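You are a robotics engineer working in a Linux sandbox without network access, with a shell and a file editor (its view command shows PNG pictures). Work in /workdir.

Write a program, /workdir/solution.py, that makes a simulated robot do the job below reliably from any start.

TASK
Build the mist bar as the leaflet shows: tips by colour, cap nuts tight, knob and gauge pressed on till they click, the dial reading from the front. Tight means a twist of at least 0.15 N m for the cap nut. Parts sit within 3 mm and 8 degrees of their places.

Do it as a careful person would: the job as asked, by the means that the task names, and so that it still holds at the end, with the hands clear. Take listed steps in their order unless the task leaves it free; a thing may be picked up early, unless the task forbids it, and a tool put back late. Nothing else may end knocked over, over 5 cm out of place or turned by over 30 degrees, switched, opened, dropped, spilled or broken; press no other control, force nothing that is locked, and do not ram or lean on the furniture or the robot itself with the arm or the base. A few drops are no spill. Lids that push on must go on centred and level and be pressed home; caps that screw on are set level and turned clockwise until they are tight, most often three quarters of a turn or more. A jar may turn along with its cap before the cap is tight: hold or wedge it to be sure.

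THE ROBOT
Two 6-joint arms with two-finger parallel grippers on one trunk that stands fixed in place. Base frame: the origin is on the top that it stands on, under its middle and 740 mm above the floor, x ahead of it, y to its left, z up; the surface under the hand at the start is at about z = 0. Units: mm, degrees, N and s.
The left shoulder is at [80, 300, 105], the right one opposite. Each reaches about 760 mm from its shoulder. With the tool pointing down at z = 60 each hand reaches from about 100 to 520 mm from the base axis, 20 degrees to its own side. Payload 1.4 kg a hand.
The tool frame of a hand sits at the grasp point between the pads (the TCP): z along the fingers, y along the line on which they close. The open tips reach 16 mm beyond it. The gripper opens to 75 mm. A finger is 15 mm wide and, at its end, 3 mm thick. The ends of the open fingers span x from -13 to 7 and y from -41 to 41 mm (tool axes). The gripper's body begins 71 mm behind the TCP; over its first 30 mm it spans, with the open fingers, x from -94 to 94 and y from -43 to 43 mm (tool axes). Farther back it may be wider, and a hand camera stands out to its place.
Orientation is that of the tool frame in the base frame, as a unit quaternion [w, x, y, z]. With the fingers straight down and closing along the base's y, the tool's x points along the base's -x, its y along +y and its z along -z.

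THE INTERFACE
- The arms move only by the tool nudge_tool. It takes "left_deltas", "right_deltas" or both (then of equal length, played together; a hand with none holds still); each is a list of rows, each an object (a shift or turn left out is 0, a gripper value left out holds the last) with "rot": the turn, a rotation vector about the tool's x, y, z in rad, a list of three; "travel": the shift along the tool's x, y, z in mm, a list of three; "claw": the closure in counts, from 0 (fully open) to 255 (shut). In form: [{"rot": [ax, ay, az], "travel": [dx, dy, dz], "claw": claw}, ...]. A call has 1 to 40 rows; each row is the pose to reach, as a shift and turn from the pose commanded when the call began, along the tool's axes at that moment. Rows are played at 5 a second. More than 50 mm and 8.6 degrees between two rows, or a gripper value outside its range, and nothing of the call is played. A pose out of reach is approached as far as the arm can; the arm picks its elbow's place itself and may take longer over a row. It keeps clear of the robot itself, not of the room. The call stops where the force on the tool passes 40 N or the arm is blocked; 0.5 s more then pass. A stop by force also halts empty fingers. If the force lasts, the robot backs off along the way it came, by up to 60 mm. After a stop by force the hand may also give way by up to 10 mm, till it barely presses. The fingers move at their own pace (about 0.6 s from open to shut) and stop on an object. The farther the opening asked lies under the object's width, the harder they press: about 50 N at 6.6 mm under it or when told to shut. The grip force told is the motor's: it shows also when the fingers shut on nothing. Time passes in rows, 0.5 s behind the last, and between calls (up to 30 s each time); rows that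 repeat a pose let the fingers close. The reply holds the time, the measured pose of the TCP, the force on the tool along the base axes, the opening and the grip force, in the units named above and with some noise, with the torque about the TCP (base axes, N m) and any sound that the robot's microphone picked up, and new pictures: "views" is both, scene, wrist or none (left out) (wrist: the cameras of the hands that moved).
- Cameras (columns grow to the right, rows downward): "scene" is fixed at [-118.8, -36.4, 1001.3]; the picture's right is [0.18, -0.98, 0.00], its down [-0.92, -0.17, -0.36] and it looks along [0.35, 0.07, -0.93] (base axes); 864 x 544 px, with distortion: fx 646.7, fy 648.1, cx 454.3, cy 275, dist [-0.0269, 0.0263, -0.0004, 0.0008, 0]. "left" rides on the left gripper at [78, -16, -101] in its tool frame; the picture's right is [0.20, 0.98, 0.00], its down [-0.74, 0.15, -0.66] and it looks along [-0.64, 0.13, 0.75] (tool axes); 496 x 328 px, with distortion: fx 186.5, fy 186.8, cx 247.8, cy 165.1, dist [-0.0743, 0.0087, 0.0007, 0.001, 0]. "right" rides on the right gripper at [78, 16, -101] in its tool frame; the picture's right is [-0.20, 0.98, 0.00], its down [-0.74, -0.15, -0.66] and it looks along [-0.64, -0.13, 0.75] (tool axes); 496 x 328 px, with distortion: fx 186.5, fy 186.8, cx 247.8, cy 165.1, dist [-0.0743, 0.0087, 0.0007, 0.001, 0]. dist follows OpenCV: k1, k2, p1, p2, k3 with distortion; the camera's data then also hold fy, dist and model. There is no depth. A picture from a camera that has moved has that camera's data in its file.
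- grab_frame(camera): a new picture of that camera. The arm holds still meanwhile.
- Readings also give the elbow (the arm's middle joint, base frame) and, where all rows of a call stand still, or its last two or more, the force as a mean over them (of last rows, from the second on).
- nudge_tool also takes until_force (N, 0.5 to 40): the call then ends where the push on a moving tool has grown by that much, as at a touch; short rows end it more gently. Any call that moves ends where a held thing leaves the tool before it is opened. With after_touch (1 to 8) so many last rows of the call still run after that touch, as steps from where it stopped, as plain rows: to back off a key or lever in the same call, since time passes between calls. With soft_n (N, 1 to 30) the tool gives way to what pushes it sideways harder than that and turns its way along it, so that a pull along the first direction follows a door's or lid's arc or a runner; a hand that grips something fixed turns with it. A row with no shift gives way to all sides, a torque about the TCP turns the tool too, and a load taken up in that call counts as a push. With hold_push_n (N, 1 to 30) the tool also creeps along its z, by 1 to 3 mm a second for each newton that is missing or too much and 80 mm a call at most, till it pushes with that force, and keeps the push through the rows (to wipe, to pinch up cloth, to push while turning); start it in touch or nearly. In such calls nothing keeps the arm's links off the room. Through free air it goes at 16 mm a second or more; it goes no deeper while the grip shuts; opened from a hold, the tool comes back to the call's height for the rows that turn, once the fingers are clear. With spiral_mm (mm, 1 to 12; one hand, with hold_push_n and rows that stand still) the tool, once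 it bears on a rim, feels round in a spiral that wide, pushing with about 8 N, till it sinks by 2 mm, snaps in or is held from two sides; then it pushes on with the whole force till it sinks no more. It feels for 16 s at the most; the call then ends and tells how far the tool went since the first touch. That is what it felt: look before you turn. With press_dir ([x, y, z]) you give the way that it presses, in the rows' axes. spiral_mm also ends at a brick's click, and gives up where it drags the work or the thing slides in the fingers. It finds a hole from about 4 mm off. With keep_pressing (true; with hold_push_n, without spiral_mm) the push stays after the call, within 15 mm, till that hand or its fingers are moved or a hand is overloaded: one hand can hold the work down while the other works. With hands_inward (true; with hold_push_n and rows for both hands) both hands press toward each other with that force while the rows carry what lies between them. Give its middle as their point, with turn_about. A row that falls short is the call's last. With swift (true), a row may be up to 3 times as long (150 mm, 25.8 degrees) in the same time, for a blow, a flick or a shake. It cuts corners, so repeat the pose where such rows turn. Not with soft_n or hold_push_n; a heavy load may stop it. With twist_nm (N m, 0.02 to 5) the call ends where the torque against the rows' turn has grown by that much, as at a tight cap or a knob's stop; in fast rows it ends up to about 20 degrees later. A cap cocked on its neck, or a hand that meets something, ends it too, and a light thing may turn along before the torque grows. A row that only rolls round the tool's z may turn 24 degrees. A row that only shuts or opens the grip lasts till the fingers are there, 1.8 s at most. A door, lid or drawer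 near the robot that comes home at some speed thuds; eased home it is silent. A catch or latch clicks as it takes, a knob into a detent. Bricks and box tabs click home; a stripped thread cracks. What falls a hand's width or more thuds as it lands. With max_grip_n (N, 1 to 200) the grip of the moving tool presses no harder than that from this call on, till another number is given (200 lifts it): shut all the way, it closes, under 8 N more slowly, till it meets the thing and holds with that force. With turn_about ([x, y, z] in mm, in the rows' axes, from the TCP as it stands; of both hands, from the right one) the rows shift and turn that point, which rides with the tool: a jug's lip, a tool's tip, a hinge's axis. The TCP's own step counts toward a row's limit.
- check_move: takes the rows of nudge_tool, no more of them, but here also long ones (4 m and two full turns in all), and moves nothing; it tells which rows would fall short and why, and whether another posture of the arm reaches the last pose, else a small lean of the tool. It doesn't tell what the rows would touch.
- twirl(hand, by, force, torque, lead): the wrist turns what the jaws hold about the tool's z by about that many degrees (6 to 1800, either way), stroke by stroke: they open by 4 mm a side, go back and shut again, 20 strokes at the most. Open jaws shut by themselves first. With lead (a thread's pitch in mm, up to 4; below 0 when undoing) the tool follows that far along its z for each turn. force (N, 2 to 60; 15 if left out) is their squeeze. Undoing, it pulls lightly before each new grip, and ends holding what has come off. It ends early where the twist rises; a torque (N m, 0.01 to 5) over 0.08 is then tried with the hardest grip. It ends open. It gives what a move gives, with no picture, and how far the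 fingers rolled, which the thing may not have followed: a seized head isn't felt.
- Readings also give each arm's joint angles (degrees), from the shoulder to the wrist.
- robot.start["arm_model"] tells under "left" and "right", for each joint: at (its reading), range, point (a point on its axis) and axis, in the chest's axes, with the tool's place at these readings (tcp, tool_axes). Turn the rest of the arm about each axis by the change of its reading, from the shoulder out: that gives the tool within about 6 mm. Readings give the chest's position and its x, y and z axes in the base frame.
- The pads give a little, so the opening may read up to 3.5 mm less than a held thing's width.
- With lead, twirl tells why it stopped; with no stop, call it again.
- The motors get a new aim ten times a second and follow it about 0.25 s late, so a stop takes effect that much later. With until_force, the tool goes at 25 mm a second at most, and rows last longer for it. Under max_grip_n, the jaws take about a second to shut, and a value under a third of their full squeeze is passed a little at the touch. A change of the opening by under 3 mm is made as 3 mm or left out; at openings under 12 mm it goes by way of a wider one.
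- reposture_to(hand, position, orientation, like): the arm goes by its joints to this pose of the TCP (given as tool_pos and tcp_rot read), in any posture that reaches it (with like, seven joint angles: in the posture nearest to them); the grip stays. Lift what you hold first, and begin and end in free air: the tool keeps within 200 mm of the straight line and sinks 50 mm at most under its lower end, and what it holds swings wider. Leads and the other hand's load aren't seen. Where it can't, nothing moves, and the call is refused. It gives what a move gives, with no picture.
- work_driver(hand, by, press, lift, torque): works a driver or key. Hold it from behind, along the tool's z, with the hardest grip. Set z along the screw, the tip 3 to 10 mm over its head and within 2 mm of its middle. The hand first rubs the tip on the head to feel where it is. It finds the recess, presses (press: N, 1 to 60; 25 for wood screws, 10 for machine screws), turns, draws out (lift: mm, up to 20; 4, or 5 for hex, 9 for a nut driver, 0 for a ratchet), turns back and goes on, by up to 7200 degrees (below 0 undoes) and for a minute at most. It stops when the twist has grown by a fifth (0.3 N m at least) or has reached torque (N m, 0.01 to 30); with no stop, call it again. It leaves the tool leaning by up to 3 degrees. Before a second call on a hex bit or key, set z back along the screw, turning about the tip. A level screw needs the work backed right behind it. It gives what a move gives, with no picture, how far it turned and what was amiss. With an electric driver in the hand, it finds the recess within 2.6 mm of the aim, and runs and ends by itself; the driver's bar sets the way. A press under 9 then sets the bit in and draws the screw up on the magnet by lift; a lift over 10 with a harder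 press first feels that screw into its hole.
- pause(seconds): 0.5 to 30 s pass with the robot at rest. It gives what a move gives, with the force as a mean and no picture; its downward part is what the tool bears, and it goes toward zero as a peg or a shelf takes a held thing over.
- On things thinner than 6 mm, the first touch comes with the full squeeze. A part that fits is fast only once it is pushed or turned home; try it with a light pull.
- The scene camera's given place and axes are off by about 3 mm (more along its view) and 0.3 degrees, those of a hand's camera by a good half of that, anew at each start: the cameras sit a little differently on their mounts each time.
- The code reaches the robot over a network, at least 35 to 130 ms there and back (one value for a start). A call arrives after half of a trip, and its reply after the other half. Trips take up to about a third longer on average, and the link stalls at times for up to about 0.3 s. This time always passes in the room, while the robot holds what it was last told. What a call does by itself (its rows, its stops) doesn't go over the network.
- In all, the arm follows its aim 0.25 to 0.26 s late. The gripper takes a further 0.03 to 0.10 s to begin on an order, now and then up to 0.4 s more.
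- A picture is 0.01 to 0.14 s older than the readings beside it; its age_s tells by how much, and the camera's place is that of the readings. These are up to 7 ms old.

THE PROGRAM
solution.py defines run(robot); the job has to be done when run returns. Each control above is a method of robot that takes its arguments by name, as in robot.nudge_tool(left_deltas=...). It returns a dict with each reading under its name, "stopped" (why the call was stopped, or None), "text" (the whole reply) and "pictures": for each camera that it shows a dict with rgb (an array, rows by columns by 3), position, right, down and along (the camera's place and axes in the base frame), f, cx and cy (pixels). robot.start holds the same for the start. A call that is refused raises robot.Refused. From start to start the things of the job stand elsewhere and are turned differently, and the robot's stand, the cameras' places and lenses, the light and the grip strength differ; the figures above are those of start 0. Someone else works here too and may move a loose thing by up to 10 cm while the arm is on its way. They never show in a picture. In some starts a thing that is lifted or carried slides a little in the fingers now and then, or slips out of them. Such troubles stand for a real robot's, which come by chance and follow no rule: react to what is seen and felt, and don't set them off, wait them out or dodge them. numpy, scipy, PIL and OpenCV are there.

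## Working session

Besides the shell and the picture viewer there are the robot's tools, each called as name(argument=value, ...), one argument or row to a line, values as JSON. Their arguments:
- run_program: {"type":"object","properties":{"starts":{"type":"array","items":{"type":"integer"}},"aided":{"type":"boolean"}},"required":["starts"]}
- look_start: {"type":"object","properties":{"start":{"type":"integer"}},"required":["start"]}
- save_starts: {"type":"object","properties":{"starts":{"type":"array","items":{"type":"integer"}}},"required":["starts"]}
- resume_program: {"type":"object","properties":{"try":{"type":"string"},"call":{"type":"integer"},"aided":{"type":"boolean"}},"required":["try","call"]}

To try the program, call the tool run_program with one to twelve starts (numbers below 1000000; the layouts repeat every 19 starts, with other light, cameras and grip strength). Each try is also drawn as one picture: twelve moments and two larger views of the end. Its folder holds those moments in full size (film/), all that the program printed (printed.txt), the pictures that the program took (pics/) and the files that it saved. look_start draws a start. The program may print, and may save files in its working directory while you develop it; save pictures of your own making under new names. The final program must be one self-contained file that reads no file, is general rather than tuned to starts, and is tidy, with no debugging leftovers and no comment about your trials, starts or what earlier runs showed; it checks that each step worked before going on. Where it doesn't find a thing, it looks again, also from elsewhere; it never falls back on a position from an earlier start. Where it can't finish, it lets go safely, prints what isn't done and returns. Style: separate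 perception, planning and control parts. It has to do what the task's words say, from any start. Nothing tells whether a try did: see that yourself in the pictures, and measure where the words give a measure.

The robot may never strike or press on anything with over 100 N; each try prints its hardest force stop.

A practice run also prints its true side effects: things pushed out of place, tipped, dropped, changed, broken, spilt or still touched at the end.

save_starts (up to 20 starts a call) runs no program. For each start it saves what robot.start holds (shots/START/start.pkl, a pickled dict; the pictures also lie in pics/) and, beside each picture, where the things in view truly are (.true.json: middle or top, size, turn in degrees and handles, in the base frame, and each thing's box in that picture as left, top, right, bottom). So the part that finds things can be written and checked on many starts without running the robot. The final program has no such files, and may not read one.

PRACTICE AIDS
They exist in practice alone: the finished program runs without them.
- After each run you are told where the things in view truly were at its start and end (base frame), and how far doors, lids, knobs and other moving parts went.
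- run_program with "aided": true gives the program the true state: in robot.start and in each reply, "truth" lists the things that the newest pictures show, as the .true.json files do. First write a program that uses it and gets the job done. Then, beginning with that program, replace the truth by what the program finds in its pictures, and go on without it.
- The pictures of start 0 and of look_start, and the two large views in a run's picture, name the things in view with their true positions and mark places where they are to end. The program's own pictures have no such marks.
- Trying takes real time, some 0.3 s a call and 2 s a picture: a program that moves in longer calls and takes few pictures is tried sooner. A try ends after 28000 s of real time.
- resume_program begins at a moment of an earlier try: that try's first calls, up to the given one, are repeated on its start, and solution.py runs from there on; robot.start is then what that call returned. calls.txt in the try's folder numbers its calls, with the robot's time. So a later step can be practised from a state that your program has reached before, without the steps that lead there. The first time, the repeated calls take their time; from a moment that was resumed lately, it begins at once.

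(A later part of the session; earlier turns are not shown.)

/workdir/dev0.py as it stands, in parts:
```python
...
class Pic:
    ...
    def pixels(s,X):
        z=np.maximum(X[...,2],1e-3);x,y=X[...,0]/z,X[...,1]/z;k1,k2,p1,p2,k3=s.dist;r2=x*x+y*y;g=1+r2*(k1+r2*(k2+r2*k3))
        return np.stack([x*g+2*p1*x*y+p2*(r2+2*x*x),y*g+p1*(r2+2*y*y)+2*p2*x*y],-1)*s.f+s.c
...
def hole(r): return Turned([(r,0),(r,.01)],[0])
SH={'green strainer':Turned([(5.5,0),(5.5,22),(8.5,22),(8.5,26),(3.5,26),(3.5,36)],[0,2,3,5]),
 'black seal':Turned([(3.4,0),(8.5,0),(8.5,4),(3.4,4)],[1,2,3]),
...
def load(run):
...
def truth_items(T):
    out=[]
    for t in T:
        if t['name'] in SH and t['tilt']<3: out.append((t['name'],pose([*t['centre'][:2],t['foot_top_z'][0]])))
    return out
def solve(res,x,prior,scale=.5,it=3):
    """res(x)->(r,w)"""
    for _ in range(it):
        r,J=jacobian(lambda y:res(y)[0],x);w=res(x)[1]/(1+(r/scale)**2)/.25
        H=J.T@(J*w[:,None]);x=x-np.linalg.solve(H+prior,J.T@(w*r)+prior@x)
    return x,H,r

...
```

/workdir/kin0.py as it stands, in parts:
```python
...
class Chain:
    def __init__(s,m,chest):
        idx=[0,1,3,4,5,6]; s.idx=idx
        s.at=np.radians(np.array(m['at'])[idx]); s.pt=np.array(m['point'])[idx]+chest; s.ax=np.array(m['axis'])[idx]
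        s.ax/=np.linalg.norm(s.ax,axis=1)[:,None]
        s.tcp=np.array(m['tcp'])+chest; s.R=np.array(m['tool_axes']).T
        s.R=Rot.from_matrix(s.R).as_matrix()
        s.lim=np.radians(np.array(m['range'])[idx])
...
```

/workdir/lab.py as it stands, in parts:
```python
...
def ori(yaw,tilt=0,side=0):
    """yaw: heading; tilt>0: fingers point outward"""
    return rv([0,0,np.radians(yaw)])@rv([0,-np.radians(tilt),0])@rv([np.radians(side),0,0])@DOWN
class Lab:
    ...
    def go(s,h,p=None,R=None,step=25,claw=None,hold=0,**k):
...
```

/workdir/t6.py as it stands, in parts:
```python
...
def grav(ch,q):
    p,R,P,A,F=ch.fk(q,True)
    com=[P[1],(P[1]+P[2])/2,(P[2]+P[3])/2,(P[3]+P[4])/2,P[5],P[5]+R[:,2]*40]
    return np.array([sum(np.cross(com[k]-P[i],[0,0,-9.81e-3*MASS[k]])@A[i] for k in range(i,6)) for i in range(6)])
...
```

View /workdir/tmp/m.png

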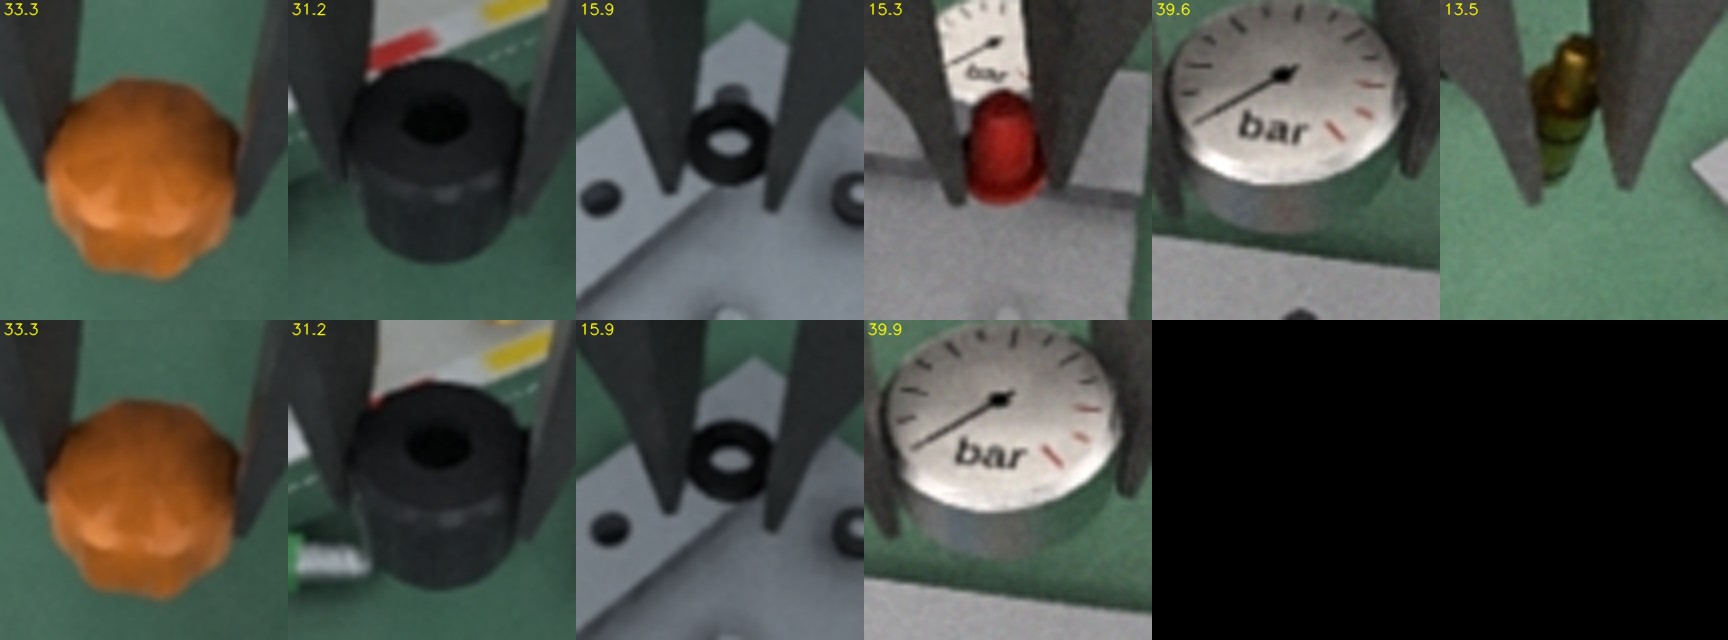

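```bash
cd /workdir && cat > src/a_geometry.py <<'EOF'
"""Builds the mist bar with a two-armed robot.

The joint readings are some degrees off, so the program first calibrates both
arms against the bar and then steers each grasp and insertion by the hand cameras.

Parts of this file: geometry, models, perception, planning, control, the job.
Lengths are in mm, angles in radians, and poses are 4 x 4 matrices.
"""
import itertools
from dataclasses import dataclass, field
from functools import cached_property, lru_cache

import cv2
import numpy as np
from scipy import ndimage
from scipy.spatial import ConvexHull
from scipy.spatial.transform import Rotation

# =============================================================================
# Geometry
# =============================================================================

X_AXIS, Y_AXIS, Z_AXIS = np.eye(3)
rad, deg, norm = np.radians, np.degrees, np.linalg.norm


def unit(v):
    return v / np.maximum(norm(v, axis=-1, keepdims=True), 1e-12)


def wrap(angle):
    return (angle + np.pi) % (2 * np.pi) - np.pi


def turn(vector):
    """Rotation matrix of a rotation vector."""
    return cv2.Rodrigues(np.asarray(vector, float))[0]


def turn_vector(matrix):
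    return Rotation.from_matrix(matrix).as_rotvec()


def turn_onto(a, b):
    """The smallest rotation that takes the unit vector a to the unit vector b."""
    axis = np.cross(a, b)
    if norm(axis) < 1e-9:
        return np.eye(3) if a @ b > 0 else turn(np.pi * unit(np.cross(a, np.roll(a, 1) + 0.1)))
    return turn(unit(axis) * angle_between(a, b))


def angle_between(a, b):
    return np.arctan2(norm(np.cross(a, b)), a @ b)


def heading_of(v):
    return np.arctan2(v[..., 1], v[..., 0])


def squared_up(rows):
    """The rotation whose axes are nearest to three rounded unit vectors."""
    return Rotation.from_matrix(np.array(rows, float).T).as_matrix()


def pose(position=(0, 0, 0), rotation=None):
    result = np.eye(4)
    result[:3, 3] = position
    if rotation is not None:
        result[:3, :3] = rotation
    return result


def flat_pose(x, y, yaw, z=0.0):
    return pose((x, y, z), turn(yaw * Z_AXIS))


def inverse(frame):
    return pose(-frame[:3, 3] @ frame[:3, :3], frame[:3, :3].T)


def apply(frame, points):
    return np.asarray(points, float) @ frame[:3, :3].T + frame[:3, 3]


def shifted(frames, shift):
    result = np.array(frames)
    result[..., :3, 3] += shift
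    return result


def raised(frames, height):
    return shifted(frames, height * Z_AXIS)


def moved(frame, step):
    """The frame shifted by step[:3] and turned about its own origin by step[3:]."""
    return pose(frame[:3, 3] + step[:3], turn(step[3:]) @ frame[:3, :3])


def step_between(start, end):
    """The step for which moved(start, step) is end."""
    return np.r_[end[:3, 3] - start[:3, 3], turn_vector(end[:3, :3] @ start[:3, :3].T)]


def flat_distance(a, b):
    return norm(np.asarray(a)[..., :2] - np.asarray(b)[..., :2], axis=-1)


def points_along(start, end, gap):
    """Points about `gap` apart between two ends, and their common direction."""
    count = max(1, int(round(norm(end - start) / gap)))
    share = (np.arange(count)[:, None] + 0.5) / count
    return start + share * (end - start), np.tile(unit(end - start), (count, 1))


def jacobian(function, x, delta=1e-4):
    value = function(x)
    return value, np.stack([(function(x + e) - value) / delta for e in delta * np.eye(len(x))], -1)


class Turned:
    """A solid of revolution about z.

    Each row of the profile is a radius, a height and the material of the band
    that leads there from the row before.
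    """

    def __init__(self, *rows):
        self.profile = np.array([row[:2] for row in rows], float)
        self.materials = [row[2] for row in rows[1:]]
        self.radius = self.profile[:, 0].max()
        self.bottom, self.top = self.profile[:, 1].min(), self.profile[:, 1].max()
        self.middle = np.array([0, 0, (self.bottom + self.top) / 2])
        self.bound = np.hypot(self.radius, (self.top - self.bottom) / 2)
        (r0, z0), (r1, z1) = self.profile[:-1].T, self.profile[1:].T
        z1 = np.where(z1 == z0, z0 + 0.01, z1)  # a flat ring counts as a very flat cone
        self.slope = (r1 - r0) / (z1 - z0)
        self.start = r0, z0
        self.span = np.minimum(z0, z1), np.maximum(z0, z1)

    def cast(self, eye, rays):
        """Distance along each unit ray to the surface (inf for a miss), and the band hit."""
        level = self.start[0] + self.slope * (eye[2] - self.start[1])
        rise = self.slope * rays[:, 2:]
        a = (rays[:, :2] ** 2).sum(1, keepdims=True) - rise ** 2
        b = (rays[:, :2] @ eye[:2])[:, None] - level * rise
        with np.errstate(invalid="ignore", divide="ignore"):
            root = np.sqrt(b * b - a * (eye[:2] @ eye[:2] - level ** 2))
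            distance = np.stack([-b - root, -b + root]) / a
            height = eye[2] + distance * rays[:, 2:]
            hit = (distance > 0) & (height >= self.span[0]) & (height <= self.span[1])
        distance = np.where(hit, distance, np.inf).min(0)
        return distance.min(1), distance.argmin(1)

    def edges(self, eye, gap):
        """Points and directions along the rims, and along the silhouette as seen from `eye`."""
        pieces = []
        for r, z in np.unique(self.profile[self.profile[:, 0] > 1], axis=0):
            angle = np.linspace(0, 2 * np.pi, max(8, int(2 * np.pi * r / gap)), endpoint=False)
            ring = np.c_[np.cos(angle), np.sin(angle), 0 * angle]
            pieces.append((r * ring + z * Z_AXIS, np.cross(Z_AXIS, ring)))
        aside = max(norm(eye[:2]), 1e-6)
        for (r0, z0), (r1, z1) in zip(self.profile, self.profile[1:]):
            lean = (r0 + (r1 - r0) * (eye[2] - z0) / (z1 - z0)) / aside if z1 - z0 > 1.5 else 1
            if abs(lean) < 0.95:
                for angle in heading_of(eye) + np.arccos(lean) * np.array([-1, 1]):
                    out = np.array([np.cos(angle), np.sin(angle), 0])
                    pieces.append(points_along(r0 * out + z0 * Z_AXIS, r1 * out + z1 * Z_AXIS,
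                                               gap * norm(eye) / aside))
        return tuple(map(np.vstack, zip(*pieces)))

    def distance(self, points):
        """Signed distance from the enclosing cylinder."""
        beside = norm(points[..., :2], axis=-1) - self.radius
        beyond = np.abs(points[..., 2] - self.middle[2]) - (self.top - self.bottom) / 2
        return np.maximum(beside, beyond)


class Convex:
    """The convex hull of some corners."""

    def __init__(self, corners):
        self.corners = np.array(corners, float)
        self.hull = ConvexHull(self.corners)
        self.planes = np.unique(self.hull.equations.round(6), axis=0)
        self.middle = self.corners.mean(0)
        self.bound = norm(self.corners - self.middle, axis=1).max()

    def cast(self, eye, rays):
        slope = rays @ self.planes[:, :3].T
        with np.errstate(invalid="ignore", divide="ignore"):
            distance = -(self.planes[:, :3] @ eye + self.planes[:, 3]) / slope
        enter = np.where(slope < 0, distance, -np.inf).max(1)
        leave = np.where(slope >= 0, distance, np.inf).min(1)
        return np.where((enter < leave) & (enter > 0), enter, np.inf), np.zeros(len(rays), int)

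    def edges(self, eye, gap):
        """Points and directions along the silhouette as seen from `eye`."""
        facing = self.hull.equations[:, :3] @ eye + self.hull.equations[:, 3] > 0
        faces, sides = np.nonzero(facing[:, None] & ~facing[self.hull.neighbors])
        pieces = [points_along(*self.corners[np.delete(self.hull.simplices[face], side)], gap)
                  for face, side in zip(faces, sides)]
        return tuple(map(np.vstack, zip(*pieces)))

    def distance(self, points):
        """Signed distance from the nearest face's plane."""
        return (points @ self.planes[:, :3].T + self.planes[:, 3]).max(-1)

    def surface(self, gap):
        """Points that cover the surface, at most about `gap` apart."""
        points = [self.corners[self.hull.vertices]]
        for triangle in self.corners[self.hull.simplices]:
            count = int(np.ceil(norm(triangle - np.roll(triangle, 1, 0), axis=1).max() / gap))
            weights = [(i, j, count - i - j) for i in range(count + 1) for j in range(count + 1 - i)]
            points.append(np.array(weights) @ triangle / count)
        points = np.vstack(points)
        _, kept = np.unique((points / gap).round(), axis=0, return_index=True)
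        return np.vstack([self.corners[self.hull.vertices], points[kept]])


def box(xs, ys, zs):
    return Convex(list(itertools.product(xs, ys, zs)))


def cylinder(radius, height):
    return Turned((0, 0), (radius, 0, None), (radius, height, None), (0, height, None))
EOF
cat > t16.py <<'EOF'
# offline fit of the fingertip's convex model from many cameras
import dev0
from dev0 import *
from scipy.optimize import least_squares
cams=[]
for s in range(19):
    st=pickle.load(open(f'shots/{s}/start.pkl','rb'))
    for h in('left','right'):
        p=Pic(st['pictures'][h]);p.mount=inverse(pose(st[h+'_tool_pos'],q2R(st[h+'_tcp_rot'])))@p.read;p.width=st[h+'_width'];cams.append([p])
for s in(0,1,5,15):
    pics,bar=pickle.load(open(f'tmp/all{s}.pkl','rb'))
    for k,h in enumerate(('left','right')): cams[2*s+k]+=[p for p in pics if p.hand==h][:4]
def corners(v,w,sg):
    xf,zf,xr,zr,t0,xf1,xr1,t1,xo,xor_,zm,xm=v
    c=[(xf,0,zf),(xr,0,zr),(xf,t0,zf),(xr,t0,zr),(xf1,0,-12),(xr1,0,-12),(xo,t1,-12),(xor_,t1,-12),(xm,0,zm)]
    return np.array(c)*[1,sg,1]+[0,sg*w/2,0]
v0=np.array([4.5,16,-5,15,2.5,6,-22,7,6,-12,10,5.5]);v=v0.copy();d=np.zeros((len(cams),3))
def segs(p,v,dd,sg):
    C=corners(v,p.width,sg);u=p.pixels(apply(inverse(p.mount),C-dd));idx=cv2.convexHull(u.astype('f4'),returnPoints=False)[:,0]
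    out=[]
    for a,b in zip(idx,np.roll(idx,-1)):
        n=max(1,int(norm(u[a]-u[b])/1.2))
        for t in (np.arange(n)+.5)/n:
            if C[a,2]*(1-t)+C[b,2]*t>-6: out.append((a,b,t,*unit(u[b]-u[a])))
    return np.array(out)
for it,R in enumerate((4,4,2.5,2,1.5)):
    M=[]
    for k,L in enumerate(cams):
        for p in L:
            for sg in(-1,1):
                S=segs(p,v,d[k],sg);a,b=S[:,0].astype(int),S[:,1].astype(int);t=S[:,2:3];tg=S[:,3:];n=tg[:,::-1]*[1,-1]
                C=corners(v,p.width,sg);u=p.pixels(apply(inverse(p.mount),C[a]*(1-t)+C[b]*t-d[k]))
                sN=np.arange(-R-1,R+1.01,.5);g=(u[:,None]+sN[:,None]*n[:,None]).astype('f4');prof=cv2.remap(p.sm,g,None,cv2.INTER_CUBIC)
                G=norm(prof[:,2:]-prof[:,:-2],axis=2);j=G[:,1:-1].argmax(1)+1;i=np.arange(len(j));A,B,Cc=G[i,j-1],G[i,j],G[i,j+1]
                off=sN[1:-1][j]+np.clip(.25*(A-Cc)/np.minimum(A-2*B+Cc,-1e-6),-.5,.5);w=np.clip((B-5)/15,0,1)
                M.append((k,p,sg,a,b,t,n,(u*n).sum(1)+off,w))
    def res(v,d): return np.concatenate([w*((p.pixels(apply(inverse(p.mount),(lambda C:C[a]*(1-t)+C[b]*t)(corners(v,p.width,sg))-d[k]))*n).sum(1)-m) for k,p,sg,a,b,t,n,m,w in M])
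    own=np.concatenate([np.full(len(m[3]),m[0]) for m in M])
    for _ in range(3):
        r,Jv=jacobian(lambda y:res(y,d),v);_,Jd=jacobian(lambda y:res(v,d+y),np.zeros(3))
        J=np.hstack([Jv,(Jd[:,None,:]*(own[:,None]==np.arange(len(cams)))[:,:,None]).reshape(len(r),-1)]);W=1/(1+(r/.5)**2)
        sd=np.r_[[3]*12,[1.7]*d.size];x=np.r_[v-v0,d.ravel()]
        x-=np.linalg.solve(J.T@(J*W[:,None])+np.diag(sd**-2),J.T@(W*r)+x/sd**2);v=v0+x[:12];d=x[12:].reshape(-1,3)
    print(v,'med %.2f'%np.median(abs(r)),d.mean(0),d.std(0))
for s in(0,1,5,15): print(s,d[2*s],d[2*s+1])
EOF
sed -i 's/^exec(open.*$/exec(open("\/workdir\/src\/a_geometry.py").read());HANDS=("left","right");CV=Convex/' dev0.py; OMP_NUM_THREADS=1 python t16.py
```

```text
[  6.24  15.11  -4.86  14.96   2.72   4.11 -27.34   7.3    6.83 -12.     9.96   4.68] med 0.15 [ 0.05  0.52 -0.02] [1.5  1.05 1.31]
[  6.52  14.79  -4.85  14.92   2.67   3.19 -27.46   7.29   6.87 -12.    10.     5.5 ] med 0.13 [ 0.04  0.59 -0.04] [1.61 1.14 1.44]
[  6.54  14.75  -4.85  14.94   2.66   3.11 -27.43   7.33   6.82 -12.    10.     5.5 ] med 0.12 [ 0.04  0.59 -0.04] [1.62 1.15 1.45]
[  6.55  14.75  -4.83  14.95   2.65   3.07 -27.46   7.33   6.81 -12.    10.     5.5 ] med 0.12 [ 0.05  0.59 -0.05] [1.61 1.15 1.45]
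[  6.55  14.74  -4.82  14.95   2.66   3.05 -27.45   7.32   6.81 -12.    10.     5.5 ] med 0.12 [ 0.05  0.59 -0.05] [1.61 1.15 1.45]
0 [-0.33  0.99 -0.96] [-2.82 -0.89  2.74]
1 [ 2.48  1.72 -0.89] [-0.12  1.03  0.26]
5 [-0.72  3.18  3.34] [ 1.   -0.54  1.56]
15 [0.59 1.83 0.99] [-1.52  1.56 -1.7 ]
```

```bash
cd /workdir && cat > src/b_models.py <<'EOF'


# =============================================================================
# Models of the parts, the fixtures and the robot
# =============================================================================

@dataclass(frozen=True)
class Kind:
    """A kind of part. Its frame has z along its axis, from its foot up."""
    name: str
    count: int
    shape: Turned
    colour: str          # the material by which it is found
    grip_height: float   # where the pads take it, from its foot
    grip_depth: float    # how far the fingertips reach beyond that place
    grip_width: float
    grip_force: float
    stands_at: tuple     # heights of the surfaces on which it may stand


def tip_kind(colour):
    shape = Turned((0, 12), (4, 12, colour), (4, 0, colour), (8.5, 0, colour), (8.5, 3, colour),
                   (6, 3, colour), (5.5, 15, colour), (3.5, 18, colour), (0, 18, colour))
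    return Kind(colour + " tip", 1, shape, colour, 8, 4, 12, 20, (0, 4))


TIP_COLOURS = ("red", "yellow", "blue")
TIPS = {colour: tip_kind(colour) for colour in TIP_COLOURS}
STRAINER = Kind("strainer", 3, Turned(
    (0, 0), (5.5, 0, "steel"), (5.5, 22, "steel"), (8.5, 22, "green"), (8.5, 26, "green"),
    (3.5, 26, "green"), (3.5, 36, "green"), (0, 36, "green")), "green", 24, 4, 17, 20, (0,))
SEAL = Kind("seal", 3, Turned(
    (4, 0), (8.5, 0, "black"), (8.5, 4, "black"), (4, 4, "black"), (4, 0, "black")),
    "black", 2, 4, 17, 12, (0, 4, 12))
NUT = Kind("cap nut", 3, Turned(
    (11.5, 0), (15.8, 0, "black"), (15.8, 25, "black"), (6.5, 25, "black"), (6.5, 22, "black"),
    (11.5, 22, "black"), (11.5, 0, "black")), "black", 17, 9, 32, 30, (0,))
SPOOL = Kind("spool", 1, Turned(
    (0, 0), (5.5, 0, "brass"), (7, 3, "brass"), (7, 26, "brass"), (4, 26, "brass"), (4, 38, "brass"),
    (0, 38, "brass")), "brass", 32, 5, 8, 30, (0,))
KNOB = Kind("knob", 1, Turned(
    (0, 0), (17, 0, "orange"), (17, 15, "orange"), (15, 18, "orange"), (0, 18, "orange")),
    "orange", 11, 7, 34, 45, (0,))
GAUGE = Kind("gauge", 1, Turned(
    (0, 0), (4, 0, "brass"), (4, 14, "brass"), (8, 14, "brass"), (8, 22, "brass"), (19.9, 22, "steel"),
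    (19.9, 38, "steel"), (0, 38, "white")), "white", 30, 9, 40, 45, (4,))
KINDS = (STRAINER, SEAL, *TIPS.values(), NUT, SPOOL, KNOB, GAUGE)

# The bar's frame lies on the table under its middle, with x away from the robot.
BAR_TOP, PORT_TOP = 32.0, 44.3
VALVE_PORT, NOZZLE_PORTS, GAUGE_PORT = 0, (1, 2, 3), 4
PORT_PLACES = np.array([(7, y, PORT_TOP) for y in (125, 60, 0, -60, -125)])
PORT_SHAPES = [Turned((outer, BAR_TOP - PORT_TOP), (outer, 0, "brass"), (bore, 0, "brass"), (bore, -30, "brass"))
               for outer, bore in ((12.8, 7.5), (11, 6.5), (11, 6.5), (11, 6.5), (12.8, 4.7))]
PATCH_PLACES = np.array([(-18.5, y, BAR_TOP) for y in (60, 0, -60)])
BAR_BLOCKS = [box((-25, 25), (-160, 160), (0, BAR_TOP)), box((16, 62), (82, 102), (0, 46)),
              box((16, 62), (-102, -82), (0, 46)), box((-9, 9), (160, 193), (0, 25))]

# Boards: x along the length, with the raised strip on the side of positive y.
BOARD_SIZE = (170, 100)
BOARD_BLOCKS = [box((-85, 85), (-50, 50), (0, 4)), box((-85, 85), (6, 50), (0, 17))]

# The leaflet leans back from its lower edge, which runs along its frame's y.
LEAFLET_WIDTH = 420
LEAFLET_BLOCK = Convex([(x, y, z) for y in (-LEAFLET_WIDTH / 2, LEAFLET_WIDTH / 2)
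                        for x, z in ((0, 0), (195, 0), (150, 265), (195, 265))])

MAST, ARM_FOOT = cylinder(55, 1000), cylinder(62, 175)

# The gripper, in the tool's frame. A finger's pad lies in the plane y = 0.
FINGER_REACH = 15.5
FINGERTIP = [(6.6, 0, 14.8), (-4.8, 0, 15), (6.6, 2.7, 14.8), (-4.8, 2.7, 15),
             (6.6, 0, -12), (-27, 0, -12), (6.8, 7.3, -12), (-12, 7.3, -12)]
FINGER_SHANK = FINGERTIP[4:] + [(7, 0, -62), (-88, 0, -62), (7, 28, -62), (-88, 14, -62)]
FINGERS = {side: [Convex(np.array(corners) * (1, side, 1)) for corners in (FINGERTIP, FINGER_SHANK)]
           for side in (-1, 1)}
GRIPPER_BLOCKS = [box((-94, 12), (-60, 60), (-145, -62)), box((-150, 12), (-45, 45), (-260, -145))]
CAMERA_BLOCK = box((-23, 23), (-23, 23), (-25, 0))  # in the camera's frame


def gripper_solids(opening):
    """The gripper's solids, each with its pose in the tool's frame."""
    fingers = [(piece, pose(side * opening / 2 * Y_AXIS)) for side in FINGERS for piece in FINGERS[side]]
    return fingers + [(block, pose()) for block in GRIPPER_BLOCKS]


class Arm:
    """The joints of one arm, and how its true pose differs from what its motors read.

    `errors` holds the offset of each joint, the TCP's remaining shift in the
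    start posture, the shift and turn of the camera on its mount, and how much
    more than usual the big joints and the wrist sag under the arm's weight.
    """

    OFFSETS, SHIFT, MOUNT, SOFTNESS = slice(0, 6), slice(6, 9), slice(9, 15), slice(15, 17)
    ERROR_SPREAD = np.r_[rad([0.5, 0.4, 0.4, 3.5, 2.5, 2.0]), [2.5] * 3, [1.7] * 3, [rad(0.17)] * 3, 0.3, 0.3]
    PLAY = rad([0.09, 0.04, 0.04, 0.1, 0.1, 0.07])      # what no calibration takes out
    LINK_MASSES = np.array([0, 1.5, 1.0, 0.5, 0.4, 0.9])  # kg
    GIVE = rad([0, 0.08, 0.1, 0.53, 0.85, 0])            # per N m

    def __init__(self, model, chest, mount):
        real = [i for i, axis in enumerate(model["axis"]) if norm(axis) > 0.5]
        self.real = real
        self.home = rad(model["at"])[real]
        self.limits = rad(model["range"])[real].T
        self.points = apply(chest, model["point"])[real]
        self.axes = unit(np.array(model["axis"])[real] @ chest[:3, :3].T)
        self.home_tool = chest @ pose(model["tcp"], squared_up(model["tool_axes"]))
        self.twists = np.zeros((6, 4, 4))
        self.twists[:, :3, :3] = np.cross(np.eye(3), self.axes[:, None])
        self.twists[:, :3, 3] = np.cross(self.points, self.axes)
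        self.base = self.points[0] * (1, 1, 0)
        self.nominal_mount = mount
        self.errors = np.zeros(len(self.ERROR_SPREAD))

    def chain(self, joints):
        """The tool's pose as read, and a point and the direction of each joint's axis."""
        angle = (joints - self.home)[..., None, None]
        steps = np.eye(4) + np.sin(angle) * self.twists + (1 - np.cos(angle)) * (self.twists @ self.twists)
        frames = np.stack(list(itertools.accumulate(np.moveaxis(steps, -3, 0), np.matmul)), -3)
        points = (frames[..., :3, :3] @ self.points[..., None])[..., 0] + frames[..., :3, 3]
        return frames[..., -1, :, :] @ self.home_tool, points, (frames[..., :3, :3] @ self.axes[..., None])[..., 0]

    def read_tool(self, joints):
        return self.chain(joints)[0]

    def true_joints(self, joints, errors):
        tool, points, axes = self.chain(joints)
        hand = points[..., 5:, :] + 40 * tool[..., None, :3, 2]
        centres = np.concatenate([(points[..., :-1, :] + points[..., 1:, :]) / 2, hand], -2)
        moments = np.cumsum((self.LINK_MASSES[:, None] * centres)[..., ::-1, :], -2)[..., ::-1, :]
        levers = moments - np.cumsum(self.LINK_MASSES[::-1])[::-1, None] * points
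        torques = (np.cross(levers, -9.81e-3 * Z_AXIS) * axes).sum(-1)
        return joints + errors[self.OFFSETS] + torques * self.GIVE * (1 + np.repeat(errors[self.SOFTNESS], 3))

    def drift(self, errors):
        """The shift that leaves the TCP's reading about right in the start posture."""
        return errors[self.SHIFT] + (self.home_tool - self.read_tool(self.true_joints(self.home, errors)))[:3, 3]

    def tool(self, joints, errors=None):
        """The tool's true pose at these joint readings."""
        errors = self.errors if errors is None else errors
        return shifted(self.read_tool(self.true_joints(joints, errors)), self.drift(errors))

    def mount(self, errors=None):
        """The camera's true pose in the tool's frame."""
        return moved(self.nominal_mount, (self.errors if errors is None else errors)[self.MOUNT])

    def usable_limits(self):
        """Readings between which both the controller and the true joints allow a joint to go."""
        offsets = self.errors[self.OFFSETS]
        return self.limits[0] - np.minimum(offsets, 0), self.limits[1] - np.maximum(offsets, 0)

    def posture_for(self, targets):
        """Rough joints for tool poses that point more or less down."""
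        azimuth = heading_of(targets[..., :3, 3] - self.base)
        joints = np.broadcast_to(self.home, azimuth.shape + (6,)).copy()
        joints[..., 0] += self.axes[0, 2] * wrap(azimuth - heading_of(self.points[3] - self.base))
        facing = heading_of(np.cross(targets[..., :3, 1], Z_AXIS))
        joints[..., 5] = wrap(facing - azimuth).clip(*self.limits[:, 5])
        return joints

    def solve_read(self, targets, joints, limits, rounds=14):
        """Joints within the limits whose readings come nearest to the targets; position counts most."""
        joints = np.array(joints)
        for _ in range(rounds):
            tool, points, axes = self.chain(joints)
            miss = np.concatenate([(targets - tool)[..., :3, 3], 15 * np.cross(
                tool[..., :3, :3], targets[..., :3, :3], axis=-2).sum(-1)], -1)
            if np.abs(miss).max() < 1e-3:
                break
            moves = np.concatenate([np.cross(axes, tool[..., None, :3, 3] - points), 30 * axes], -1)
            for _ in range(2):
                normal = moves @ np.swapaxes(moves, -1, -2) + np.eye(6)
                step = np.linalg.solve(normal, moves @ miss[..., None])[..., 0]
                pinned = ((joints <= limits[0]) & (step < 0)) | ((joints >= limits[1]) & (step > 0))
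                if not pinned.any():
                    break
                moves = moves * ~pinned[..., None]
            step /= np.maximum(1, np.abs(step).max(-1, keepdims=True) / 0.4)
            joints = (joints + step).clip(*limits)
        return joints

    def solve(self, targets, joints=None):
        """Joint readings at which the tool truly comes nearest to the targets."""
        joints = self.posture_for(targets) if joints is None else joints
        targets, (low, high) = shifted(targets, -self.drift(self.errors)), self.usable_limits()
        for rounds in (14, 3):
            error = self.true_joints(joints, self.errors) - joints
            joints = self.solve_read(targets, joints + error, (low + error, high + error), rounds) - error
        return joints
EOF
cat > build.sh <<'EOF'
#!/bin/bash
cd /workdir && cat src/[a-z]_*.py > mist.py
EOF
chmod +x build.sh; ./build.sh; cat > t17.py <<'EOF'
from mist import *
import pickle,time
from lab import q2R,ori
np.set_printoptions(precision=2,suppress=True,linewidth=170)
st=pickle.load(open('shots/11/start.pkl','rb'))
a=Arm(st['arm_model']['left'],pose(st['chest position']),pose())
import t6,kin0
ch=kin0.Chain(st['arm_model']['left'],np.array(st['chest position']))
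q=rad([10,20,90,60,80,30]);print(a.read_tool(q),ch.fk(q)); print(deg(a.true_joints(q,a.errors)-q),t6.grav(ch,q)*deg(a.GIVE))
a.errors[:6]=rad([0,0,0,4,2,1])
T=np.array([pose((x,y,60),ori(yaw,t)) for x in(150,300,450) for y in(-100,100,300) for yaw in range(-180,180,15) for t in(0,20)])
t=time.time();Q=a.solve(T);print(len(T),time.time()-t);E=a.tool(Q)-T;ok=(abs(E[:,:3,3]).max(1)<.1)&(abs(E[:,:3,:3]).max((1,2))<.003);print(ok.reshape(3,3,24,2).sum(2).reshape(3,6))
t=time.time();[a.solve(T[i]) for i in range(100)];print((time.time()-t)/100)
EOF
OMP_NUM_THREADS=1 python t17.py
```

```text
[[ -0.94  -0.31   0.14 409.82]
 [ -0.33   0.92  -0.2  186.99]
 [ -0.06  -0.23  -0.97  88.54]
 [  0.     0.     0.     1.  ]] (array([409.82, 186.99,  88.54]), array([[-0.94, -0.31,  0.14],
       [-0.33,  0.92, -0.2 ],
       [-0.06, -0.23, -0.97]]))
[0.   0.74 0.62 0.26 0.11 0.  ] [ 0.    0.73  0.6   0.22  0.12 -0.  ]
432 0.029286861419677734
[[16 15 17 15 20 14]
 [ 8 13 17 15 17 15]
 [ 0  0 17 15 17 15]]
0.001382317543029785
```

```bash
cd /workdir && cat > t18.py <<'EOF'
import dev0,pickle
from mist import *
np.set_printoptions(precision=2,suppress=True,linewidth=170)
import __main__;__main__.Pic=dev0.Pic
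NAME={'green strainer':STRAINER,'black seal':SEAL,'cap nut':NUT,'brass valve spool':SPOOL,'orange valve knob':KNOB,'pressure gauge':GAUGE,**{c+' spray tip':TIPS[c] for c in TIPS}}
S={}
for s in(0,1,5,15):
    pics,bar=pickle.load(open(f'tmp/all{s}.pkl','rb'))
    d=pics[0].d;uv=np.mgrid[:328,:496][::-1].transpose(1,2,0).astype('f4')
    n=cv2.undistortPoints(uv.reshape(-1,1,2),np.array([[d['f'],0,d['cx']],[0,d['fy'],d['cy']],[0,0,1]]),np.array(d['dist'])).reshape(328,496,2);RAY=unit(np.dstack([n,np.ones((328,496))]))
    for h in('left','right'):
        tabs=[]
        for p in [p for p in pics if p.hand==h and p.med<.45][::2]:
            rgb=cv2.GaussianBlur(p.rgb.astype('f4'),(0,0),.7);R,G,B=rgb.transpose(2,0,1)
            m=(G>1.15*R)&(G>1.05*B)&(p.free>0);m[200:]=0;tab=np.median(rgb[m],0);tabs.append(tab)
            L=np.log((rgb+4)/(tab+4));F=np.dstack([L[...,0]-L[...,1],L[...,2]-L[...,1],L.max(2)*0+L.mean(2)])
            S.setdefault('table',{}).setdefault((s,h),[]).append(F[m][::200])
            items=[(NAME[n].name.split()[-1],NAME[n].shape,T) for n,T in dev0.truth_items(p.truth)]+[('port',sh,bar@pose(at)) for sh,at in zip(PORT_SHAPES,PORT_PLACES)]
            items+=[('patch',Turned((0,0),(3.5,0,c),(0,0.01,c)),bar@pose(at)) for c,at in zip(TIP_COLOURS,PATCH_PLACES)]+[('bartop',Turned((0,0),(8,0,'w'),(0,0.01,'w')),bar@pose((0,y,32))) for y in(30,-30)]
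            for t in p.truth:
                if 'board' in t['name']: items.append(('board',Turned((0,0),(10,0,'g'),(0,.01,'g')),flat_pose(*t['centre'][:2],rad(t['yaw']))@pose((27,-20,4))))
                if 'leaflet' in t['name']: items.append(('leaf',Turned((0,0),(25,0,'w'),(0,.01,'w')),flat_pose(*t['centre'][:2],rad(t['yaw']))@pose((0,-40,0))))
            for nm,sh,T in items:
                X=inverse(p.T)@T
                if X[2,3]<60 or norm(X[:3,3])>330: continue
                u=p.pixels(apply(X,sh.middle)).round().astype(int);r=int(sh.bound*186/X[2,3]*1.4)+2
                if u[0]<r or u[1]<r or u[0]>495-r or u[1]>327-r or not p.free[u[1],u[0]]: continue
                sl=np.s_[u[1]-r:u[1]+r,u[0]-r:u[0]+r];dist,band=sh.cast(inverse(X)[:3,3],RAY[sl].reshape(-1,3)@X[:3,:3])
                mats=np.array(sh.materials)[band]
                for mt in set(sh.materials):
                    mk=cv2.erode((np.isfinite(dist)&(mats==mt)).reshape(2*r,2*r).astype('u1'),np.ones((3,3)))&p.free[sl]
                    S.setdefault(nm+' '+mt,{}).setdefault((s,h),[]).append(F[sl][mk>0])
        print(s,h,np.percentile(tabs,[5,50,95],axis=0).round().tolist())
for k,v in sorted(S.items()):
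    A=[np.vstack(x) for x in v.values()];A=[a for a in A if len(a)>20];P=np.vstack([a[np.linspace(0,len(a)-1,300).astype(int)] for a in A]);M=np.array([np.median(a,0) for a in A])
    print('%-15s'%k,'p10',np.percentile(P,10,axis=0),'p50',np.median(P,0),'p90',np.percentile(P,90,axis=0),'cam',M.min(0),M.max(0))
pickle.dump(S,open('tmp/cols.pkl','wb'))
EOF
OMP_NUM_THREADS=1 python t18.py
python - <<'EOF'
import pickle,numpy as np
for s in range(19):
    st=pickle.load(open(f'/workdir/shots/{s}/start.pkl','rb'));o=[]
    for h in('left','right'):
        rgb=st['pictures'][h]['rgb'][:150].astype(float);R,G,B=rgb.transpose(2,0,1);m=(G>1.15*R)&(G>1.0*B);o.append((np.median(rgb[m],0).astype(int).tolist(),round(m.mean(),2)))
    print(s,*o)
EOF
```

```text
0 left [[59.0, 89.0, 76.0], [67.0, 100.0, 85.0], [73.0, 109.0, 93.0]]
0 right [[84.0, 115.0, 94.0], [89.0, 122.0, 99.0], [96.0, 132.0, 107.0]]
1 left [[64.0, 94.0, 78.0], [74.0, 108.0, 89.0], [79.0, 117.0, 97.0]]
1 right [[70.0, 101.0, 83.0], [75.0, 108.0, 89.0], [80.0, 115.0, 95.0]]
5 left [[71.0, 99.0, 83.0], [79.0, 109.0, 91.0], [85.0, 118.0, 100.0]]
5 right [[63.0, 89.0, 76.0], [69.0, 97.0, 83.0], [73.0, 102.0, 87.0]]
15 left [[81.0, 110.0, 85.0], [89.0, 122.0, 95.0], [100.0, 137.0, 106.0]]
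15 right [[107.0, 147.0, 110.0], [118.0, 161.0, 121.0], [127.0, 173.0, 129.0]]
bartop w        p10 [0.33 0.13 0.44] p50 [0.35 0.14 0.57] p90 [0.36 0.16 0.7 ] cam [0.33 0.13 0.46] [0.36 0.15 0.64]
board g         p10 [0.3  0.21 0.31] p50 [0.31 0.21 0.39] p90 [0.32 0.22 0.47] cam [0.31 0.21 0.33] [0.32 0.22 0.44]
gauge brass     p10 [ 0.29  0.2  -0.64] p50 [ 0.32  0.22 -0.54] p90 [ 0.33  0.23 -0.35] cam [ 0.32  0.22 -0.54] [ 0.32  0.22 -0.54]
gauge steel     p10 [0.29 0.2  0.08] p50 [0.3  0.22 0.14] p90 [0.33 0.23 0.21] cam [0.3  0.21 0.1 ] [0.31 0.22 0.18]
gauge white     p10 [0.31 0.15 0.6 ] p50 [0.33 0.16 0.83] p90 [0.35 0.28 0.95] cam [0.31 0.15 0.62] [0.35 0.28 0.92]
knob orange     p10 [ 0.8  -0.78 -0.69] p50 [ 0.91 -0.65  0.1 ] p90 [ 0.95 -0.47  0.28] cam [ 0.84 -0.69  0.07] [ 0.93 -0.58  0.21]
nut black       p10 [ 0.17  0.1  -1.41] p50 [ 0.3   0.18 -0.6 ] p90 [ 0.34  0.2  -0.27] cam [ 0.29  0.17 -0.84] [ 0.32  0.18 -0.43]
patch blue      p10 [-0.21  0.77  0.02] p50 [-0.18  0.81  0.1 ] p90 [-0.11  0.83  0.15] cam [-0.19  0.81  0.1 ] [-0.18  0.82  0.11]
patch red       p10 [ 1.16  0.08 -0.2 ] p50 [ 1.54  0.09 -0.05] p90 [1.58 0.1  0.03] cam [ 1.17  0.09 -0.13] [ 1.58  0.1  -0.  ]
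patch yellow    p10 [ 0.3  -1.29  0.24] p50 [ 0.49 -1.15  0.36] p90 [ 0.5  -0.59  0.41] cam [ 0.3  -1.29  0.32] [ 0.5  -0.59  0.4 ]
port brass      p10 [ 0.42 -1.19 -1.15] p50 [ 0.57 -0.73 -0.06] p90 [0.74 0.   0.41] cam [ 0.55 -0.76 -0.13] [ 0.58 -0.7   0.04]
seal black      p10 [ 0.32  0.19 -0.87] p50 [ 0.34  0.2  -0.6 ] p90 [ 0.35  0.22 -0.36] cam [ 0.33  0.2  -0.66] [ 0.34  0.21 -0.53]
spool brass     p10 [ 0.07 -1.36 -1.18] p50 [ 0.45 -0.75 -0.49] p90 [ 0.6  -0.14  0.36] cam [ 0.22 -0.99 -0.9 ] [ 0.58 -0.19 -0.03]
strainer green  p10 [-0.64 -0.5  -0.64] p50 [-0.45 -0.4  -0.27] p90 [-0.25 -0.26  0.03] cam [-0.5  -0.42 -0.37] [-0.34 -0.32 -0.16]
strainer steel  p10 [ 0.1   0.04 -0.49] p50 [ 0.19  0.1  -0.27] p90 [ 0.25  0.14 -0.05] cam [ 0.16  0.08 -0.35] [ 0.24  0.14 -0.14]
table           p10 [-0.02 -0.01 -0.17] p50 [ 0.  0. -0.] p90 [0.03 0.02 0.09] cam [ 0. -0. -0.] [0. 0. 0.]
tip blue        p10 [-0.25  0.66 -0.54] p50 [-0.11  0.79 -0.3 ] p90 [0.08 0.86 0.04] cam [-0.19  0.76 -0.33] [-0.05  0.83 -0.26]
tip red         p10 [ 1.07  0.05 -0.68] p50 [ 1.39  0.12 -0.4 ] p90 [ 1.63  0.16 -0.06] cam [ 1.28  0.09 -0.5 ] [ 1.54  0.13 -0.31]
tip yellow      p10 [ 0.44 -1.78 -0.57] p50 [ 0.49 -1.06 -0.13] p90 [ 0.52 -0.57  0.31] cam [ 0.47 -1.39 -0.28] [ 0.51 -0.84  0.01]
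0 ([76, 112, 95], np.float64(0.77)) ([86, 119, 96], np.float64(0.78))
1 ([76, 111, 91], np.float64(0.83)) ([61, 89, 73], np.float64(0.58))
2 ([87, 119, 97], np.float64(0.83)) ([52, 74, 60], np.float64(0.7))
3 ([74, 105, 83], np.float64(0.78)) ([56, 89, 77], np.float64(0.42))
4 ([80, 107, 88], np.float64(0.89)) ([58, 76, 60], np.float64(0.74))
5 ([75, 104, 87], np.float64(0.87)) ([60, 84, 72], np.float64(0.8))
6 ([78, 109, 91], np.float64(0.79)) ([76, 103, 85], np.float64(0.85))
7 ([81, 112, 93], np.float64(0.87)) ([62, 89, 72], np.float64(0.61))
8 ([83, 118, 97], np.float64(0.85)) ([59, 84, 69], np.float64(0.73))
9 ([78, 115, 97], np.float64(0.77)) ([74, 107, 91], np.float64(0.62))
10 ([101, 141, 113], np.float64(0.8)) ([91, 117, 93], np.float64(0.63))
11 ([80, 120, 108], np.float64(0.81)) ([104, 152, 135], np.float64(0.66))
12 ([80, 117, 99], np.float64(0.73)) ([62, 96, 83], np.float64(0.82))
13 ([103, 138, 104], np.float64(0.81)) ([74, 102, 82], np.float64(0.48))
14 ([69, 96, 74], np.float64(0.81)) ([98, 134, 106], np.float64(0.88))
15 ([93, 128, 99], np.float64(0.83)) ([117, 161, 120], np.float64(0.85))
16 ([77, 112, 93], np.float64(0.85)) ([59, 88, 72], np.float64(0.86))
17 ([89, 121, 92], np.float64(0.88)) ([76, 106, 80], np.float64(0.65))
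18 ([86, 114, 88], np.float64(0.78)) ([78, 102, 78], np.float64(0.64))
```

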